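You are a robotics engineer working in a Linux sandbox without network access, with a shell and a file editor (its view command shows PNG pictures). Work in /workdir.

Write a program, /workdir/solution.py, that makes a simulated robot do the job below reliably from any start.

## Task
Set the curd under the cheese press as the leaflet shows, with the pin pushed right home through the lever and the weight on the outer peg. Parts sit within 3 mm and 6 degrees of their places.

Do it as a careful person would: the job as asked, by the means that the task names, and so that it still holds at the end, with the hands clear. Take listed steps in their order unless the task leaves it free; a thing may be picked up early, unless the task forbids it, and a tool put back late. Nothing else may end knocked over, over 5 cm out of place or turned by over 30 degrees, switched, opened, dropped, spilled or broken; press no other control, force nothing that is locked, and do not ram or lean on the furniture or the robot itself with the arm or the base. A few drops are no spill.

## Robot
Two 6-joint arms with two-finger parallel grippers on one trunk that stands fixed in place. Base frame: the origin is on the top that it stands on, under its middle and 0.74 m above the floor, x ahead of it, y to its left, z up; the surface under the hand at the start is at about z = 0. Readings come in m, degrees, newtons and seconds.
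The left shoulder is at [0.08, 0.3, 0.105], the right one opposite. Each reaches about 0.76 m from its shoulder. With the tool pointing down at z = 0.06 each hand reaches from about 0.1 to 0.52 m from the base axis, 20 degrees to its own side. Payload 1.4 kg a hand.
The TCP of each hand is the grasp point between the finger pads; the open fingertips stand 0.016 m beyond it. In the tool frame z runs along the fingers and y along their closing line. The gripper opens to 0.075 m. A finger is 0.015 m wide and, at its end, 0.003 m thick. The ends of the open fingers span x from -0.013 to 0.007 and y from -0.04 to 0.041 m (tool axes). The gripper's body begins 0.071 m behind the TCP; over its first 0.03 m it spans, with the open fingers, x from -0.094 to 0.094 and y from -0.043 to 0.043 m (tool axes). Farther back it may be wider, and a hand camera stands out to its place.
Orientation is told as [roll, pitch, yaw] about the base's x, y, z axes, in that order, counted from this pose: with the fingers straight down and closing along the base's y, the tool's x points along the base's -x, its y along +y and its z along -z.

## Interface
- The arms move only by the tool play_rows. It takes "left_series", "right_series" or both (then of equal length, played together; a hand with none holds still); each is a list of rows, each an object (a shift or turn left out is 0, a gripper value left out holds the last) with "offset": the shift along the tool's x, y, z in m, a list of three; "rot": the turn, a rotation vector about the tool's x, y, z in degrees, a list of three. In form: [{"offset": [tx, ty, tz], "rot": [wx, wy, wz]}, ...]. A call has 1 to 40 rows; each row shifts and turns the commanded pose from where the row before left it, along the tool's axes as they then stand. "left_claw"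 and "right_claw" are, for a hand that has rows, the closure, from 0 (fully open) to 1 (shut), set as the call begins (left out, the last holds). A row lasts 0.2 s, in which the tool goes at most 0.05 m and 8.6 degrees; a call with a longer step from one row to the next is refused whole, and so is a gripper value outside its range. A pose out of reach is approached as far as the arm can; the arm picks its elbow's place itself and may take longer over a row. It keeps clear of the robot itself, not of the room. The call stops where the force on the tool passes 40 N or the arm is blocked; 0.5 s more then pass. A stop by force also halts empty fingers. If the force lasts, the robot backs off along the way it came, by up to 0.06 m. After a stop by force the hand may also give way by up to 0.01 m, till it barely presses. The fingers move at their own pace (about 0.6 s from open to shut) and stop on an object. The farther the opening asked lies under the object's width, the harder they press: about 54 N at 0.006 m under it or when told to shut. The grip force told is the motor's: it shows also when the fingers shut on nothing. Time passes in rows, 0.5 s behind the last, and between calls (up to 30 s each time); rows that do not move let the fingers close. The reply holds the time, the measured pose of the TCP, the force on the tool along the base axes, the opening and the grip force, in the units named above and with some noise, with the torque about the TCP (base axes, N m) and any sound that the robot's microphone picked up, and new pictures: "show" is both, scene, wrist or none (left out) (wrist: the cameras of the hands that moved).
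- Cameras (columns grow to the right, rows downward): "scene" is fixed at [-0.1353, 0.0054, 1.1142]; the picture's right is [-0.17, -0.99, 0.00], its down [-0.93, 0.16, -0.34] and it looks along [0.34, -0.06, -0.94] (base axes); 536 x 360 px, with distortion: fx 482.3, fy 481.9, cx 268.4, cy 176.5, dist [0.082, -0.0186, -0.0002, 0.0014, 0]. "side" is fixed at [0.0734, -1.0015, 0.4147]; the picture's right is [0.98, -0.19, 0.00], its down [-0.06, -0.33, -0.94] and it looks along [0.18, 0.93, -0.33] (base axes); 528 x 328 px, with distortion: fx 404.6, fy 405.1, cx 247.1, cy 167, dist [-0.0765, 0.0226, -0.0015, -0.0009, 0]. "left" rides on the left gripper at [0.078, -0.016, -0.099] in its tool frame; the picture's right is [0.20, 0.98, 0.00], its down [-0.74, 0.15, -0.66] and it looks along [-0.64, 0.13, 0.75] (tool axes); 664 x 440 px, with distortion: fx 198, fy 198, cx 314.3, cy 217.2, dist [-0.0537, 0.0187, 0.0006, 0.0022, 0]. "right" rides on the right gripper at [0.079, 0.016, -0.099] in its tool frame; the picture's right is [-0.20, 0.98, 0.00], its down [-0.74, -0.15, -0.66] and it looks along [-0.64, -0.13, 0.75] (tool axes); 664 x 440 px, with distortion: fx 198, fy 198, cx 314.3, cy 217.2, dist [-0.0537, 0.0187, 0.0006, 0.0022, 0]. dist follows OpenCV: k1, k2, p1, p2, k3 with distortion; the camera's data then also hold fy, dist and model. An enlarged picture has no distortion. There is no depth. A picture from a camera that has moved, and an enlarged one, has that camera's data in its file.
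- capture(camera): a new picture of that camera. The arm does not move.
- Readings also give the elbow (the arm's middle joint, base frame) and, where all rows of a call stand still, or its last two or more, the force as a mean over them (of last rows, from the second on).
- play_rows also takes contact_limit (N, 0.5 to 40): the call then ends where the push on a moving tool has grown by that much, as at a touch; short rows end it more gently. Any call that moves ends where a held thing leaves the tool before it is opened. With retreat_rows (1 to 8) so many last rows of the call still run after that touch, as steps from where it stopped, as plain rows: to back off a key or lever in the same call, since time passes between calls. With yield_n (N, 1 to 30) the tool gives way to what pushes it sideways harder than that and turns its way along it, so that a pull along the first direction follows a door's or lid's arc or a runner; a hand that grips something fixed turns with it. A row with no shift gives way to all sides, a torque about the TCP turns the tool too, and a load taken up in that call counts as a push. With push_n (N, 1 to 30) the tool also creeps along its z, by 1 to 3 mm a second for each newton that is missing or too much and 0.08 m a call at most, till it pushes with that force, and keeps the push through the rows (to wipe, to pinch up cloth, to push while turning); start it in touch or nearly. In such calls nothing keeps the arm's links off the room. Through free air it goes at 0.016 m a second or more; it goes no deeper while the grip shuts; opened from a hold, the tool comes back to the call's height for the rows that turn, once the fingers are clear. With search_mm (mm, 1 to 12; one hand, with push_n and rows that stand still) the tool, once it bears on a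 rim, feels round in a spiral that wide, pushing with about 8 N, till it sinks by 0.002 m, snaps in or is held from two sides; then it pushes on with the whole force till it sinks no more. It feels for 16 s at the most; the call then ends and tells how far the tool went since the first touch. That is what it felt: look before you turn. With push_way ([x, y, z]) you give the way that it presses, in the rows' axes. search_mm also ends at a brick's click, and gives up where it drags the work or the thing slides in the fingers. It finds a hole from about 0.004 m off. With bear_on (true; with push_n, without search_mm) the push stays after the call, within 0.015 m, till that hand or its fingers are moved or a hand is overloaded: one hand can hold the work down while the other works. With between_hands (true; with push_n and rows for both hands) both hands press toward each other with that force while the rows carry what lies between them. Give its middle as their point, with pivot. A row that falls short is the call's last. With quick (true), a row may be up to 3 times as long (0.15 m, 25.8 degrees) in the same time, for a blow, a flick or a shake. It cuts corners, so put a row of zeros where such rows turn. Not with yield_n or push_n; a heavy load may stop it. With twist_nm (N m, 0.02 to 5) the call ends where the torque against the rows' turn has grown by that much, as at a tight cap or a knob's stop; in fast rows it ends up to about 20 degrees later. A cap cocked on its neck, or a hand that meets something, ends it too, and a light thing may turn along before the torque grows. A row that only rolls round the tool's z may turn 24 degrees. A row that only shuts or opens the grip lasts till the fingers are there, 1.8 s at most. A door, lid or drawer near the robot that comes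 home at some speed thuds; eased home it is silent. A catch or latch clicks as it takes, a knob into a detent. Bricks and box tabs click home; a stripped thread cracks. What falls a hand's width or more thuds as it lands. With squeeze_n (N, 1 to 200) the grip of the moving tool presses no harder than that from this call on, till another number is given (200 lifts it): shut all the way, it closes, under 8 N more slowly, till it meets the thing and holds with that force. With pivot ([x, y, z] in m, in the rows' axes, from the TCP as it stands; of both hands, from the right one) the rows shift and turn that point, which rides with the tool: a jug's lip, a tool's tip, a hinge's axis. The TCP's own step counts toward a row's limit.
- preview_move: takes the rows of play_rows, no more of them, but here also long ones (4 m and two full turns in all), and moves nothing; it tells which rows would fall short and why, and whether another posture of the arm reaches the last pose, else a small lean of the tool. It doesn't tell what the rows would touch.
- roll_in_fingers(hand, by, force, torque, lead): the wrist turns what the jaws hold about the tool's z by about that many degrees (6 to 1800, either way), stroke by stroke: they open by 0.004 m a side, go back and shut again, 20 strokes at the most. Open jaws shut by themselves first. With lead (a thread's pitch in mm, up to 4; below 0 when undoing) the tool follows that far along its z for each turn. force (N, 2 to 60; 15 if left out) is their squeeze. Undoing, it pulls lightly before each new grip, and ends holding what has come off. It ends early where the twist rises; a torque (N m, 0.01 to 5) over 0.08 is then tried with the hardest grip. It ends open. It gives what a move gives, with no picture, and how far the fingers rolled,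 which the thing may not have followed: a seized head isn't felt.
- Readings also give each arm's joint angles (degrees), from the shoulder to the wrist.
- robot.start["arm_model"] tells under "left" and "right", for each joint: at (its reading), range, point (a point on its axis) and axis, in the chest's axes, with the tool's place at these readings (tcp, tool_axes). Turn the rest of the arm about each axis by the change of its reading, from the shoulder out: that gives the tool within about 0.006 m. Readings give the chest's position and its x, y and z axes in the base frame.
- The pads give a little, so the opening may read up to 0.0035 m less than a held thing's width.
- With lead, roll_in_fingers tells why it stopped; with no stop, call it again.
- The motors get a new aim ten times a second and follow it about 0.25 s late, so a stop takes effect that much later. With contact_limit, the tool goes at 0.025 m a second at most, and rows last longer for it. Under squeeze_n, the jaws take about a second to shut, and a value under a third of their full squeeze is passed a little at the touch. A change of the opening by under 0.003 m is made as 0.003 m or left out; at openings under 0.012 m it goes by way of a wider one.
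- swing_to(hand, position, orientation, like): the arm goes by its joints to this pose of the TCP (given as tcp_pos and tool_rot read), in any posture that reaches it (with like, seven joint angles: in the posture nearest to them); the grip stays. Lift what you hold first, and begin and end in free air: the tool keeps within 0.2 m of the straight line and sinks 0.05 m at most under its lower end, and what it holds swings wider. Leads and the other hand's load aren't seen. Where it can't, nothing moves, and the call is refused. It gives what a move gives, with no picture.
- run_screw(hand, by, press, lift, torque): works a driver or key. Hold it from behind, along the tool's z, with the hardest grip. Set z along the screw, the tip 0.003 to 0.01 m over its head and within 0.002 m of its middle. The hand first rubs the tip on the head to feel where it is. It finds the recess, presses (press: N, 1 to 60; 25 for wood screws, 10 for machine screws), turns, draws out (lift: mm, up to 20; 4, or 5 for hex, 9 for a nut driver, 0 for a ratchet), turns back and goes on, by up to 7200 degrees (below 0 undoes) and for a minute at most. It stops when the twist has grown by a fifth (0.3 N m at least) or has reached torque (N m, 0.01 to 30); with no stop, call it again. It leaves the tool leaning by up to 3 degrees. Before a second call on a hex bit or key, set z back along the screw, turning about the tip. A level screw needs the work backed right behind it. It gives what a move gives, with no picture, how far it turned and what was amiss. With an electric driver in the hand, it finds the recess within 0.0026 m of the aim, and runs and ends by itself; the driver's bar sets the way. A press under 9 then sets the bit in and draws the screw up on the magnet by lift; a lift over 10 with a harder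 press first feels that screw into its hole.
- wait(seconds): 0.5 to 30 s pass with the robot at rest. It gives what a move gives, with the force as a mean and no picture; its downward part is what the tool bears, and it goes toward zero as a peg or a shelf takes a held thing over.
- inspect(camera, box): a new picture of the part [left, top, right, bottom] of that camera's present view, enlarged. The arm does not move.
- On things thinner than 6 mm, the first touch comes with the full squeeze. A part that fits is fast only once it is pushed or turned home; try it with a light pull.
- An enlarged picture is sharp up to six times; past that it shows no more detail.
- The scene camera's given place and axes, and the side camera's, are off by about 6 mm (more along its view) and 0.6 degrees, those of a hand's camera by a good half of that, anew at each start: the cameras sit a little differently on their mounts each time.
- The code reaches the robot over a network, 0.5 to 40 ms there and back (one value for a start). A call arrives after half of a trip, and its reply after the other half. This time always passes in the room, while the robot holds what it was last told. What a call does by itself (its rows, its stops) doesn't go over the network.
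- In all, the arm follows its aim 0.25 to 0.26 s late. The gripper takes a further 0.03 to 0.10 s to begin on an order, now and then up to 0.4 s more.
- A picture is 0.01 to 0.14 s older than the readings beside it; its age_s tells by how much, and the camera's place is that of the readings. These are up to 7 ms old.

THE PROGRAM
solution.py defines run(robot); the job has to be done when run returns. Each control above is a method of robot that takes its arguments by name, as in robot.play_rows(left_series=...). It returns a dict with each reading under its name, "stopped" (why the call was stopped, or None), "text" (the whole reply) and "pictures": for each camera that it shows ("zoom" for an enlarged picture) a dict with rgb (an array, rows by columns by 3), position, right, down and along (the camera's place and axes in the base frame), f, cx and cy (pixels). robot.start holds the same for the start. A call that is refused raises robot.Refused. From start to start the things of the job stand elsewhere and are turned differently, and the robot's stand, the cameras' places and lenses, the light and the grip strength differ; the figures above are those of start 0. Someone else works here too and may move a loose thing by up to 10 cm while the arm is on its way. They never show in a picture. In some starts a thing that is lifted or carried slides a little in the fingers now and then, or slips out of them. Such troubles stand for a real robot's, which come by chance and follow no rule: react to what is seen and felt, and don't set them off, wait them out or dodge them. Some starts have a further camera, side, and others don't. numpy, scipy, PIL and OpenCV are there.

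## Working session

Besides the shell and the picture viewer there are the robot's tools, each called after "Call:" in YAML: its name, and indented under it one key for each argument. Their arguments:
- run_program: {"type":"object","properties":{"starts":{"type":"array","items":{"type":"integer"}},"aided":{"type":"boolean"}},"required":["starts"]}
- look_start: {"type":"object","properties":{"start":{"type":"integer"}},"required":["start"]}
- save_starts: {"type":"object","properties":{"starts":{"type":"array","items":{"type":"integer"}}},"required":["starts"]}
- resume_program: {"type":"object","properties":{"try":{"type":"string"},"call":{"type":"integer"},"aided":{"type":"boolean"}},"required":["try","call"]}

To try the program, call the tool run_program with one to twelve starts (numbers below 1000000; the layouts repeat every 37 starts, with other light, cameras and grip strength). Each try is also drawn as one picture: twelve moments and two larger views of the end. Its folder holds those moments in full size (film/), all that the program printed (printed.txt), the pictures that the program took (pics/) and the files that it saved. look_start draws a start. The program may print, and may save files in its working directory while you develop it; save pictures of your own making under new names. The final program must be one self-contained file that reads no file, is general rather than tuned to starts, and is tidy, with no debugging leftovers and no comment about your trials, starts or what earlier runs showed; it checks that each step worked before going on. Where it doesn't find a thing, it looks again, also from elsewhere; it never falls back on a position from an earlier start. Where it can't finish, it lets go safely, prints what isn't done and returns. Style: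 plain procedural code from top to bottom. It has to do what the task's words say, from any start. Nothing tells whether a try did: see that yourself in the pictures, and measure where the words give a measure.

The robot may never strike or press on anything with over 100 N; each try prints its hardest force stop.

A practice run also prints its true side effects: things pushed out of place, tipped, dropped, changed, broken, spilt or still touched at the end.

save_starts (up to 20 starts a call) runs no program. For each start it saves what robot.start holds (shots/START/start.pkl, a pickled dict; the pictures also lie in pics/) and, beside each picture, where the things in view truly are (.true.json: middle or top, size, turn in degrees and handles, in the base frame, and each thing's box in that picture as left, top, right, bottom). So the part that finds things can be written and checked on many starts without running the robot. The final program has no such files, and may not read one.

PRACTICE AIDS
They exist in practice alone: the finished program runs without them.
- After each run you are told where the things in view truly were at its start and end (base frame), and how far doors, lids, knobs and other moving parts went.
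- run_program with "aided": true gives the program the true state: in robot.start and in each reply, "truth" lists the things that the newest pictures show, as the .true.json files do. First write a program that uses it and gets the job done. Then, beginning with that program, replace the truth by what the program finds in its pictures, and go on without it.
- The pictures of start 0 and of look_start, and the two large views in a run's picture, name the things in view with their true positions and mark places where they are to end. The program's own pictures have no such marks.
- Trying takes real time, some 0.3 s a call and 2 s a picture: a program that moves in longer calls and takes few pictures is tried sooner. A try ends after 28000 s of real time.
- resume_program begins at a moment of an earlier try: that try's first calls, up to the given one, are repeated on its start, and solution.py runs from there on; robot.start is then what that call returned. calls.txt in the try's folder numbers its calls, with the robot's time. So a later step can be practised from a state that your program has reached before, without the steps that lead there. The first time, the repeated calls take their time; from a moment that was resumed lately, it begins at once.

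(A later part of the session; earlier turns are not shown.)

```bash
cd /workdir; sed -n 1,520p solution.py
```

```text
"""Assemble the lever cheese press: dish, mould, curd, follower, push rod, lever, pin, weight.

Things are found by fitting their shapes to the pictures. The press serves as the
gauge on which the cameras and the arms' joint errors are calibrated. Units are metres and radians.
"""
import cv2
import numpy as np
from scipy.ndimage import uniform_filter1d
from scipy.optimize import least_squares
from scipy.sparse.csgraph import dijkstra
from scipy.spatial import ConvexHull
from scipy.spatial.transform import Rotation

MM = 0.001
DEG = np.pi / 180
X, Y, Z = np.eye(3)
HANDS = ("left", "right")


class Trouble(Exception):
    """A step did not work out."""


# ---------------------------------------------------------------- poses (4 x 4, stackable)

def unit(v):
    return v / np.maximum(np.linalg.norm(v, axis=-1, keepdims=True), 1e-12)


def pose(rot=np.eye(3), pos=(0, 0, 0)):
    rot, pos = np.asarray(rot, float), np.asarray(pos, float)
    out = np.zeros(np.broadcast_shapes(rot.shape[:-2], pos.shape[:-1]) + (4, 4))
    out[..., :3, :3], out[..., :3, 3], out[..., 3, 3] = rot, pos, 1
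    return out


def shift(pos):
    return pose(pos=pos)


def turn(axis, angle):
    """Turn about coordinate axis 0, 1 or 2."""
    rot = np.zeros(np.shape(angle) + (3, 3))
    i, j = (axis + 1) % 3, (axis + 2) % 3
    rot[..., axis, axis] = 1
    rot[..., i, i] = rot[..., j, j] = np.cos(angle)
    rot[..., j, i], rot[..., i, j] = np.sin(angle), -np.sin(angle)
    return pose(rot)


def twist(v):
    """Pose from a shift and a rotation vector."""
    v = np.asarray(v, float)
    return pose(Rotation.from_rotvec(v[..., 3:].reshape(-1, 3)).as_matrix().reshape(v.shape[:-1] + (3, 3)), v[..., :3])


def untwist(frame):
    rot = Rotation.from_matrix(frame[..., :3, :3].reshape(-1, 3, 3)).as_rotvec()
    return np.concatenate([frame[..., :3, 3], rot.reshape(frame.shape[:-2] + (3,))], -1)


def inverse(frame):
    rot = np.swapaxes(frame[..., :3, :3], -1, -2)
    return pose(rot, -(rot @ frame[..., :3, 3:])[..., 0])


def carry(frame, points):
    """Points (n x 3) taken through one pose or a stack of poses."""
    return np.asarray(points) @ np.swapaxes(frame[..., :3, :3], -1, -2) + frame[..., None, :3, 3]


def nudged(frame, v):
    """The pose shifted, and turned about its own origin, along the world's axes."""
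    step = twist(v)
    return pose(step[..., :3, :3] @ frame[..., :3, :3], step[..., :3, 3] + frame[..., :3, 3])


def gap_between(frame, goal):
    """The nudge that takes a pose to the goal."""
    return untwist(pose(goal[..., :3, :3] @ np.swapaxes(frame[..., :3, :3], -1, -2), goal[..., :3, 3] - frame[..., :3, 3]))


def grid(*axes):
    return np.stack(np.meshgrid(*axes, indexing="ij"), -1).reshape(-1, len(axes))


def span(half, step):
    return np.arange(-round(half / step), round(half / step) + 1) * step


def batches(count, size):
    return [slice(first, first + size) for first in range(0, count, size)]


def spread(along, about, rot=np.eye(3)):
    """Covariance of a nudge from deviations along and about the axes of rot."""
    full = np.kron(np.eye(2), rot)
    return full @ np.diag(np.r_[np.broadcast_to(along, 3), np.broadcast_to(about, 3)] ** 2) @ full.T


def spread_at(frame, source, covariance):
    """Covariance of a pose that hangs rigidly on another with this covariance."""
    lever = np.eye(6)
    lever[:3, 3:] = np.cross(frame[:3, 3] - source[:3, 3], np.eye(3))
    return lever @ covariance @ lever.T


# ---------------------------------------------------------------- arm kinematics
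# Joints: base yaw, shoulder, elbow, wrist pitch, wrist side (0 in the arm's plane), roll.

SHOULDER = {"left": np.array([0.06, 0.3, 0.105]), "right": np.array([0.06, -0.3, 0.105])}
LINKS = [((0, 0, 0), 2), ((0.02, 0, 0), 1), ((0, 0, 0.264), 1), ((-0.06, 0, 0.245), 1), ((0, 0, 0.074), 0), ((0, 0, 0), 2)]
TCP = np.array([0.044, 0, 0.1664])
LIMITS = {"left": np.radians([[-173, -88, 20, -88, -88, -118], [148, 118, 175, 88, 88, 118]]),
          "right": np.radians([[-148, -88, 20, -88, -88, -118], [173, 118, 175, 88, 88, 118]])}
DOWN = turn(1, np.pi)
MOUNT = {hand: shift((0.0790, -0.0163 * side, -0.0990)) @ turn(2, (90 - 11.71 * side) * DEG) @ turn(0, -41.04 * DEG)
         for hand, side in zip(HANDS, (1, -1))}


def link_frames(hand, q):
    """Frames of the six links and of the tool."""
    frames, frame = [], shift(SHOULDER[hand])
    for (offset, axis), angle in zip(LINKS, np.moveaxis(q, -1, 0)):
        frame = frame @ shift(offset) @ turn(axis, angle)
        frames.append(frame)
    return frames + [frame @ shift(TCP)]


def solve_joints(hand, tool):
    """Joint angles for tool poses; NaN where a pose is out of reach."""
    upper, fore, kink = 0.264, np.hypot(0.245, 0.06), np.arctan2(0.06, 0.245)
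    wrist = tool[..., :3, 3] - tool[..., :3, :3] @ TCP - SHOULDER[hand]
    yaw = np.arctan2(wrist[..., 1], wrist[..., 0])
    rot = turn(2, -yaw) @ tool
    side = -np.arcsin(np.clip(rot[..., 1, 2], -1, 1))
    pitch = np.arctan2(rot[..., 0, 2], rot[..., 2, 2]) % (2 * np.pi)
    rest = turn(0, -side) @ turn(1, -pitch) @ rot
    out = np.hypot(wrist[..., 0], wrist[..., 1]) - 0.02 - 0.074 * np.sin(pitch)
    up = wrist[..., 2] - 0.074 * np.cos(pitch)
    bend = (out ** 2 + up ** 2 - upper ** 2 - fore ** 2) / (2 * upper * fore)
    elbow = np.where(abs(bend) < 1, np.arccos(np.clip(bend, -1, 1)), np.nan)
    shoulder = np.arctan2(out, up) - np.arctan2(fore * np.sin(elbow), upper + fore * bend)
    return np.stack([yaw, shoulder, elbow + kink, pitch - shoulder - elbow - kink, side,
                     np.arctan2(rest[..., 1, 0], rest[..., 0, 0])], -1)


def read_tool(reply, hand):
    rot = Rotation.from_euler("xyz", reply[hand + "_tool_rot"], degrees=True).as_matrix()
    return pose(rot, reply[hand + "_tcp_pos"]) @ DOWN


# ---------------------------------------------------------------- shapes (given in mm)
# A solid is a block, a tube or a convex hull. An edge sample is a row of
# point, tangent, the two faces' normals, rounding radius, and side (for a cylinder's outline).

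def block(low, high, colour=None, at=np.eye(4)):
    low, high = np.array(low) * MM, np.array(high) * MM
    half = abs(high - low) / 2
    planes = np.c_[np.vstack([np.eye(3), -np.eye(3)]), -np.tile(half, 2)]
    return dict(at=at @ shift((low + high) / 2), half=half, planes=planes, size=np.linalg.norm(half), colour=colour)


def tube(outer, inner, bottom, top, colour=None, at=np.eye(4)):
    half = (top - bottom) / 2 * MM
    return dict(at=at @ shift(Z * (top + bottom) / 2 * MM), radii=(outer * MM, inner * MM), half=np.array([outer * MM, outer * MM, half]),
                size=np.hypot(outer * MM, half), colour=colour)


def hull(points):
    points = np.array(points) * MM
    middle = points.mean(0)
    planes = np.unique(ConvexHull(points - middle).equations.round(7), axis=0)
    return dict(at=shift(middle), planes=planes, size=np.linalg.norm(points - middle, axis=1).max(), colour=None)


def rod_between(start, end, radius):
    axis = unit(end - start)
    across = unit(np.cross(axis, Y + 0.01 * X))
    return tube(radius / MM, 0, 0, np.linalg.norm(end - start) / MM, at=pose(np.c_[across, np.cross(axis, across), axis], start))


def placed(solids, frame):
    return [dict(solid, at=frame @ solid["at"]) for solid in solids]


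def ray_depth(solid, origins, rays, inset=0.0):
    """Distance along each ray to the solid, shrunk by the inset; infinite for a miss."""
    rot = solid["at"][:3, :3]
    start, way = (origins - solid["at"][:3, 3]) @ rot, rays @ rot
    if "planes" in solid:
        height = start @ solid["planes"][:, :3].T + solid["planes"][:, 3] + inset
        rate = way @ solid["planes"][:, :3].T + 1e-12
        near = np.where(rate < 0, -height / rate, 0).max(-1).clip(0)
        far = np.where(rate > 0, -height / rate, np.inf).min(-1)
    else:
        outer, inner = solid["radii"]
        ends = [(side * (solid["half"][2] - inset) - start[..., 2]) / (way[..., 2] + 1e-12) for side in (-1, 1)]
        flat = (way[..., :2] ** 2).sum(-1) + 1e-12
        middle = -(start[..., :2] * way[..., :2]).sum(-1) / flat
        miss = (start[..., :2] ** 2).sum(-1) / flat - middle ** 2
        wall, bore = [np.sqrt((r ** 2 / flat - miss).clip(0)) for r in (outer - inset, inner + inset if inner else 0)]
        near = np.maximum(np.minimum(*ends), middle - wall).clip(0)
        near = np.where(abs(near - middle) < bore, middle + bore, near)
        far = np.minimum(np.maximum(*ends), middle + wall)
    return np.where(near < far, near, np.inf)


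def distance_to(solid, points):
    """Signed distance of points from a solid; for a hull, a lower bound of it."""
    local = (points - solid["at"][:3, 3]) @ solid["at"][:3, :3]
    if "half" not in solid:
        return (local @ solid["planes"][:, :3].T + solid["planes"][:, 3]).max(-1)
    if "radii" in solid:
        outer, inner = solid["radii"]
        radius = np.hypot(local[..., 0], local[..., 1])
        beyond = np.stack([np.maximum(radius - outer, inner - radius if inner else -1), abs(local[..., 2]) - solid["half"][2]], -1)
    else:
        beyond = abs(local) - solid["half"]
    return np.linalg.norm(beyond.clip(0), axis=-1) + beyond.max(-1).clip(None, 0)


def skin_points(solid):
    """Points on the outside of a block or a tube."""
    steps = [np.linspace(-half, half, 2 + int(half / (8 * MM))) for half in solid["half"]]
    if "radii" in solid:
        angle, height = grid(np.arange(0, 360, 22.5) * DEG, steps[2]).T
        points = np.c_[solid["radii"][0] * np.cos(angle), solid["radii"][0] * np.sin(angle), height]
    else:
        points = grid(*steps)
    return carry(solid["at"], points)


def edge(start, end, normal_a, normal_b, count, radius=0, side=0):
    start, end = np.array(start) * MM, np.array(end) * MM
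    points = start + (np.arange(count)[:, None] + 0.5) / count * (end - start)
    return np.c_[points, np.tile(np.r_[unit(end - start), normal_a, normal_b, radius * MM, side], (count, 1))]


def moved_edges(edges, frame):
    ways = edges[:, 3:12].reshape(-1, 3, 3) @ frame[:3, :3].T
    return np.c_[carry(frame, edges[:, :3]), ways.reshape(-1, 9), edges[:, 12:]]


def turned_edges(profile, count=48, at=np.eye(4), skip=(), soft=()):
    """Edges of a turned profile of (radius, height) corners, listed up the outside and in over the top.

    A soft corner shows only where it is the outline.
    """
    profile = np.array(profile, float)
    slope = unit(np.diff(profile, axis=0))
    normals = np.c_[slope[:, 1], np.zeros(len(slope)), -slope[:, 0]]
    spins = turn(2, np.arange(count) * 2 * np.pi / count)[:, :3, :3]
    rows = []
    for i, (radius, height) in enumerate(profile[:-1]):
        if i > 0 and i not in skip:
            parts = [spins @ v for v in ((radius * MM, 0, height * MM), Y, normals[i - 1], normals[i])]
            rows.append(np.hstack(parts + [np.tile([1e-6 * (i in soft), 0], (count, 1))]))
        top = profile[i + 1]
        if top[0] == radius and top[1] > height + 3:
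            samples = int(np.clip((top[1] - height) / 2, 3, 14))
            rows += [edge((0, 0, height), (0, 0, top[1]), 0 * X, 0 * X, samples, radius, side) for side in (1, -1)]
    return moved_edges(np.vstack(rows), at)


def block_edges(low, high, counts, radius=0):
    """Edges of a block, with so many samples on those along x, y and z."""
    rows, axes = [], np.eye(3)
    inner = np.array([low, high], float) + [[radius], [-radius]]
    for k, a, b in grid(range(3), range(2), range(2)):
        i, j = (k + 1) % 3, (k + 2) % 3
        corner = inner[a, i] * axes[i] + inner[b, j] * axes[j]
        if counts[k]:
            rows.append(edge(corner + inner[0, k] * axes[k], corner + inner[1, k] * axes[k],
                             (2 * a - 1) * axes[i], (2 * b - 1) * axes[j], counts[k], radius))
    return np.vstack(rows)


def body(edges, solids):
    skin = np.vstack([skin_points(solid) for solid in solids])
    middle = (skin.min(0) + skin.max(0)) / 2
    return dict(edges=np.vstack(edges), solids=solids, skin=skin, middle=middle, size=np.linalg.norm(skin - middle, axis=1).max())


def squeezed_curd(way, ratio):
    """The curd's shape, narrowed along a direction and bulging a little across it."""
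    shape, across = BODIES["curd"], np.cross(Z, way)
    edges, squash = shape["edges"].copy(), np.eye(3) + (ratio - 1) * (np.outer(way, way) - 0.18 * np.outer(across, across))
    edges[:, :3] = (edges[:, :3] - shape["middle"]) @ squash + shape["middle"]
    edges[:, 3:6] = unit(edges[:, 3:6] @ squash)
    edges[:, 12] *= 1 + (ratio - 1) * (1 - way[2] ** 2)
    return dict(shape, edges=edges, solids=[tube(24 * ratio, 0, 4, 44, "cream")])


def mouth_edges(radius, face, at):
    """The rims of a countersunk hole along y, on the faces at +-face."""
    return [turned_edges([(radius + 1, face), (radius, face), (radius - 1, face - 1)], 20, at @ turn(0, side * np.pi / 2))
            for side in (1, -1)]


def press_body():
    """Origin on the table under the ring's middle; x runs along the lever, away from the post."""
    edges = [block_edges((-125, -65, 0), (155, 65, 20), (40, 20, 0), 2),
             turned_edges([(56, 19), (56, 20), (56, 24), (50.7, 24), (50.7, 20), (50.7, 19)], 60)[:240],
             block_edges((-119, -19.5, 20), (-75, 19.5, 139), (0, 0, 24), 1.6),
             block_edges((-119, -19.5, 139), (-75, 19.5, 166), (0, 0, 6)),
             edge((-75, -7.5, 139), (-75, 7.5, 139), X, Z, 6),
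             edge((-117, -16, 168.3), (-117, 16, 168.3), Z, unit(Z - X), 8)]
    edges += mouth_edges(5.9, 19.5, shift(HINGE))
    solids = [block((-125, -65, 0), (155, 65, 20), "wood"), tube(56, 50.7, 20, 24),
              block((-119, -19.5, 20), (-75, 19.5, 139), "wood"), block((-119, -19.5, 139), (-105.5, 19.5, 167), "wood")]
    for side in (1, -1):
        solids.append(block((-105.5, 7.5 * side, 139), (-75, 19.5 * side, 167), "wood"))
        solids += [tube(8, 0, 20, 26, at=shift((x * MM, 52 * side * MM, 0))) for x in (-112, 142)]
        edges.append(edge((-75, 7.5 * side, 139), (-75, 7.5 * side, 166), X, -side * Y, 8))
        for y, out in ((19.5 * side, side), (7.5 * side, -side)):
            bevel = unit(Z + out * Y)
            edges.append(edge((-102, y - 2 * out, 168.3), (-78, y - 2 * out, 168.3), Z, bevel, 8))
            edges.append(edge((-102, y, 166.2), (-78, y, 166.2), out * Y, bevel, 8))
    return body(edges, solids)


def lever_body():
    """Origin in the middle of the pivot hole; x runs toward the pegs."""
    bar = block_edges((15, -7, -11), (230, 7, 11), (40, 4, 6), 1.5)
    edges = [block_edges((-15, -7, -11), (15, 7, 11), (8, 4, 6)), bar[bar[:, 0] > 18 * MM]] + mouth_edges(5.5, 7, np.eye(4))
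    solids = [block((-15, -7, -11), (15, 7, 11), "brass"), block((15, -6.7, -10.7), (229.7, 6.7, 10.7), "wood")]
    for x in PEGS:
        at = shift(x * X)
        edges.append(turned_edges([(0, 11), (15, 11), (15, 14), (4, 14), (4, 27), (2.3, 30), (0, 30)], 24, at, skip=(3, 4)))
        solids += [tube(15, 0, 11, 14, "brass", at), tube(4, 0, 14, 28, None, at)]
    return body(edges, solids)


def leaflet_body():
    """Origin at the middle of its foot. It leans back toward +y, and lines divide its pictures."""
    lean = turn(0, -30 * DEG)
    edges = [block_edges((-210, 0, 0), (210, 1, 305), (40, 0, 30))]
    edges += [edge((-200, 0, z), (200, 0, z), -Y, -Y, 24) for z in (96, 185)]
    edges += [edge((x, 0, 96), (x, 0, 274), -Y, -Y, 12) for x in (-101, 0, 101)]
    sheet = [block((-209, -0.2, 1), (209, 2, 11), "white", lean), block((-210, 0, 0), (210, 2, 305), "white", lean)]
    return body([moved_edges(np.vstack(edges), lean)],
                sheet + [block((-205, 10, 0), (205, 190, 3)), block((-205, 110, 0), (205, 190, 180))])


def blocks_body(blocks, colour):
    edges = [block_edges(low, high, np.clip(np.subtract(high, low) // 5, 0, 16).astype(int)) for low, high in blocks]
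    return body(edges, [block(low, high, colour) for low, high in blocks])


HINGE = np.array([-90, 0, 150]) * MM
PEGS = (160 * MM, 210 * MM)
BODIES = {
    "press": press_body(),
    "dish": body([turned_edges([(0, 0), (49.8, 0), (49.8, 19.2), (49.8, 21.8), (47.4, 21.8), (47.4, 19.4), (47.4, 3.7), (34.7, 3.7),
                                (34.7, 9.7), (32.5, 9.7), (30.8, 8), (30.8, 3.7), (0, 3.7)], 60, skip=(6, 9), soft=(3, 4))],
                 [tube(47.4, 0, 0, 3.7, "grey"), tube(49.8, 47.4, 0, 21.8), tube(34.7, 30.8, 3.7, 8, "grey"),
                  tube(34.7, 32.5, 8, 9.7, "grey")]),
    "mould": body([turned_edges([(27, 0), (30.1, 0), (30.1, 70), (28.6, 70), (27, 68.5), (27, 0), (30.1, 0)])],
                  [tube(30.1, 27, 0, 68.5, "grey"), tube(30.1, 28.6, 68.5, 70)]),
    "curd": body([turned_edges([(0, 0), (22.9, 0), (25.2, 3.2), (25.2, 44.8), (22.9, 48), (0, 48)], soft=(2, 3))],
                 [tube(25.2, 0, 3.2, 44.8, "cream"), tube(22.9, 0, 0, 48, "cream")]),
    "follower": body([turned_edges([(0, 0), (24.5, 0), (26, 1.5), (26, 11), (25.2, 12.2), (12, 12.2), (12, 36),
                                    (8.1, 36), (6.6, 34.5), (6.6, 20)])],
                     [tube(26, 0, 1.5, 11, "wood"), tube(24.5, 0, 0, 12.2, "wood"), tube(12, 8.1, 12, 36, "wood"),
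                      tube(8.5, 6.6, 12, 34.5)]),
    "rod": body([turned_edges([(0, 0), (4.1, 0), (6, 1), (6, 13.8), (9, 13.8), (9, 37.8), (12, 37.8), (12, 43), (11, 44), (0, 44)],
                              32, skip=(3, 5))],
                [tube(6, 0, 1, 14, "grey"), tube(9, 0, 13.8, 38, "grey"), tube(12, 0, 37.8, 43, "grey"), tube(11, 0, 43, 44, "grey"),
                 tube(4.1, 0, 0, 1)]),
    "lever": lever_body(),
    "pin": body([turned_edges([(0, -20), (8.5, -20), (9.9, -18.7), (9.9, 0), (4, 0), (4, 43.3), (2.3, 47.3), (0, 47.3)],
                              24, skip=(4, 5), soft=(2,))],
                [tube(9.9, 0, -18.7, 0, "red"), tube(8.5, 0, -20, 0, "red"), tube(4, 0, 0, 43.3), tube(2.3, 0, 43, 47.3)]),
    "weight": body([turned_edges([(0, 0), (21, 0), (22.5, 1.3), (22.5, 43), (20.5, 45), (0, 45)])],
                   [tube(22.5, 0, 1.3, 43, "black"), tube(20.5, 0, 0, 45, "black")]),
    "slate": body([turned_edges([(0, 0), (44, 0), (44, 7), (0, 7)])], [tube(44, 0, 0, 7, "black")]),
    "lever rest": blocks_body([((-86, -25, 0), (-74, 25, 14)), ((74, -25, 0), (86, 25, 14)), ((-74, -9, 0), (74, 9, 6))], "white"),
    "pin rest": blocks_body([((-22, -35, 0), (22, 35, 5)), ((-11, 5, 5), (-6, 28, 27)), ((6, 5, 5), (11, 28, 27)),
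                             ((-5, -20, 5), (5, -12, 13))], "white"),
    "rod rest": body([block_edges((-25, -25, 0), (25, 25, 5), (10, 10, 0)),
                      turned_edges([(0, 5), (14, 5), (14, 20), (6.5, 20), (6.5, 5)], 32)],
                     [block((-25, -25, 0), (25, 25, 5), "white"), tube(14, 6.5, 5, 20, "white")]),
    "cheeses": body([block_edges((-120, -57, 0), (120, 57, 14), (20, 10, 0))]
                    + [turned_edges([(0, 14), (28, 14), (28, 54), (0, 54)], 32, shift(x * MM * X)) for x in (-75, 0, 75)],
                    [tube(28, 0, 14, 54, "orange", shift(x * MM * X)) for x in (0, -75, 75)] + [block((-120, -57, 0), (120, 57, 14))]),
    "leaflet": leaflet_body(),
}

# The mast with the robot's head and the arms' feet, in the base frame.
FEET = blocks_body([((25.5, y - 99.5, 0), (94.5, y + 99.5, 5)) for y in (300, -300)], "black")
MAST = [tube(55, 0, 0, 40), tube(42, 0, 40, 100), rod_between(0.05 * Z, np.array([-0.165, 0, 0.6]), 0.024),
        block((-178, -50, 600), (-86, 55, 665))]
TRUNK = MAST + FEET["solids"]
COLUMNS = {hand: tube(44, 0, 0, 140, at=shift(SHOULDER[hand] * (1, 1, 0))) for hand in HANDS}
# The robot keeps its hands out of the whole hull round an arm's foot and column.
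BASES = [solid for hand in HANDS
         for solid in placed([hull(np.vstack([grid((-35, 35), (-100, 100), [0]), grid((-35, 35), (-45, 45), [120])]))],
                             shift(SHOULDER[hand] * (1, 1, 0)))]
UPPER_ARM = tube(36, 0, -30, 300)

FINGER = [(16, -4, 2), (12, -8, 2.5), (0, -19, 4.5), (-15, -34, 7.5), (-31, -50, 14), (-40, -65, 18), (-51, -94, 23), (-62, -94, 23)]


def finger_section(z):
    """Rear edge and thickness of a finger at a height along the tool, in mm; its front edge is at x = 6.5."""
    table = np.array(FINGER[::-1], float)
    return np.interp(z, table[:, 0], table[:, 1]), np.interp(z, table[:, 0], table[:, 2])


def finger_hulls(side):
    return [hull([(x, side * y, z) for z, rear, thick in rows for x in (rear - 1, 7.5) for y in (-0.7, thick + 1)])
            for rows in ([(17, -4, 2)] + FINGER[1:4], FINGER[3:5], FINGER[4:])]


def finger_balls():
    """Balls (x, y, z, radius) that fill the finger on the +y side when the gripper is shut."""
    balls = []
    for z in (14.7, 11, 7, 2, -4, -11, -19, -28, -38, -50):
        rear, thick = finger_section(z)
        radius = thick / 2
        count = min(6, 2 + int((6.5 - rear) / max(2 * radius, 6)))
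        balls += [(x, radius, z, radius) for x in np.linspace(rear + radius, 6.5 - radius, count)]
    return np.array(balls) * MM


FINGER_HULLS = {side: finger_hulls(side) for side in (1, -1)}
FINGER_BALLS = finger_balls()
PADS = shift(9 * MM * Z)
PALM = [block((-94, -50, -86), (8, 50, -60)), tube(32, 0, -200, -86, at=shift((-0.044, 0, 0)))]
PALM_BALLS = np.array([(x, y, -73, 16) for x in (-82, -56, -30, -4) for y in (-48, -16, 16, 48)]
                      + [(-44, 0, z, 36) for z in (-105, -140, -175)] + [(x, 0, -113, 20) for x in (10, 45)]
                      + [(83, y, -104, 22) for y in (-16, 16)]) * MM
LINK_BALLS = {1: np.array([(0, 0, z, 44) for z in range(64, 280, 50)]) * MM,
              2: np.array([(-60, 0, z, 38) for z in range(10, 260, 47)]) * MM,
              3: np.array([(0, 0, 0, 42), (-45, 0, 10, 38), (-60, 0, 72, 40)]) * MM}


# ---------------------------------------------------------------- pictures
# A view is a pinhole picture with its camera's pose ("at") and the solids that may hide things in it.

def camera_pose(picture):
    return pose(Rotation.from_matrix(np.c_[picture["right"], picture["down"], picture["along"]]).as_matrix(), picture["position"])


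def make_view(picture, at, hiders):
    rgb, focal = picture["rgb"], picture["f"]
    if picture.get("dist") is not None:
        lens = [np.array([[focal, 0, picture["cx"]], [0, fy, picture["cy"]], [0, 0, 1]]) for fy in (picture.get("fy", focal), focal)]
        maps = cv2.initUndistortRectifyMap(lens[0], np.array(picture["dist"]), None, lens[1], rgb.shape[1::-1], cv2.CV_32FC1)
        rgb = cv2.remap(rgb, *maps, cv2.INTER_LINEAR, borderMode=cv2.BORDER_REPLICATE)
    return dict(rgb=rgb, log=np.log(rgb.astype(np.float32) + 12), f=focal, centre=np.array([picture["cx"], picture["cy"]]),
                covered=np.pad(np.ones(np.subtract(rgb.shape[:2], 6), np.uint8), 3), at=at, hiders=hiders, cache={})


def pixels(view, points):
    local = (points - view["at"][:3, 3]) @ view["at"][:3, :3]
    return view["f"] * local[..., :2] / np.maximum(local[..., 2:], 1e-3) + view["centre"]


def rays_through(view, pixel):
    flat = (pixel - view["centre"]) / view["f"]
    return unit(np.concatenate([flat, np.ones_like(flat[..., :1])], -1)) @ view["at"][:3, :3].T


def in_picture(view, pixel):
    return sample(view["covered"], pixel) > 0.5


def pixel_sizes(view, points):
    """The size of a pixel at each point, in a few steps."""
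    depths = np.log2(np.maximum((points - view["at"][:3, 3]) @ view["at"][:3, 2], 0.02))
    return 2 ** (depths.mean() + np.round(depths - depths.mean())) / view["f"]


def sample(image, pixel):
    """Values of an image at any array of pixels."""
    flat = pixel.reshape(-1, 2).clip(-1, 4000).astype(np.float32)
    rows = np.resize(flat, (len(flat) // 1000 + 1, 1000, 2))
    values = cv2.remap(image, rows, None, cv2.INTER_LINEAR, borderMode=cv2.BORDER_REPLICATE)
    return values.reshape((-1,) + image.shape[2:])[:len(flat)].reshape(pixel.shape[:-1] + image.shape[2:])


def in_sight(eye, points, solids, inset=0.3 * MM):
    """Which points no solid hides from the eye."""
    free = np.ones(len(points), bool)
    centres, sizes = np.reshape([solid["at"][:3, 3] for solid in solids], (-1, 3)) - eye, np.array([solid["size"] for solid in solids])
    for batch in batches(len(points), 5000):
        some = points[batch]
        rays, length = unit(eye - some), np.linalg.norm(eye - some, axis=-1)
        along = (-rays @ centres.T).clip(0, length[:, None])
        near = (centres ** 2).sum(1) + along * (along + 2 * rays @ centres.T) < (sizes - inset) ** 2
        for k in np.flatnonzero(near.any(0)):
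            free[batch][near[:, k]] &= ray_depth(solids[k], some[near[:, k]], rays[near[:, k]], inset) > length[near[:, k]]
    return free


def outline(view, shape, frame, others):
    """The edge samples that a view should show: points, pixels, pixel normals and weights."""
    eye = view["at"][:3, 3]
    edges = moved_edges(shape["edges"], frame)
    point, tangent, normal_a, normal_b = edges[:, 0:3], edges[:, 3:6], edges[:, 6:9], edges[:, 9:12]
    radius, side = edges[:, 12:13], edges[:, 13:14]
    sight = point - eye
    square = sight - tangent * (sight * tangent).sum(1, keepdims=True)
    across = unit(np.cross(tangent, square))
    across *= np.where(side != 0, side, np.sign((across * (normal_a + normal_b)).sum(1, keepdims=True) + 1e-9))
    near = np.minimum(radius / np.linalg.norm(square, axis=1, keepdims=True), 0.99)
    points = point + radius * (across * np.sqrt(1 - near ** 2) - near * unit(square))
    front_a, front_b = (sight * normal_a).sum(1) < 0, (sight * normal_b).sum(1) < 0
    rim = (side[:, 0] != 0) | (front_a != front_b)
    keep = (rim | (front_a & front_b & (radius[:, 0] == 0))) & in_picture(view, pixels(view, points))
    points, tangent, rim = points[keep], tangent[keep], rim[keep]
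    probes = points + 0.2 * MM * across[keep] * rim[:, None] + MM * unit(eye - points)
    keep = in_sight(eye, probes, placed(shape["solids"], frame) + others + view["hiders"])
    points, tangent, rim = points[keep], tangent[keep], rim[keep]
    pixel = pixels(view, points)
    way = unit(pixels(view, points + 0.1 * MM * tangent) - pixel)
    return points, pixel, way[:, ::-1] * (1, -1), np.where(rim, 1.0, 0.5)
```

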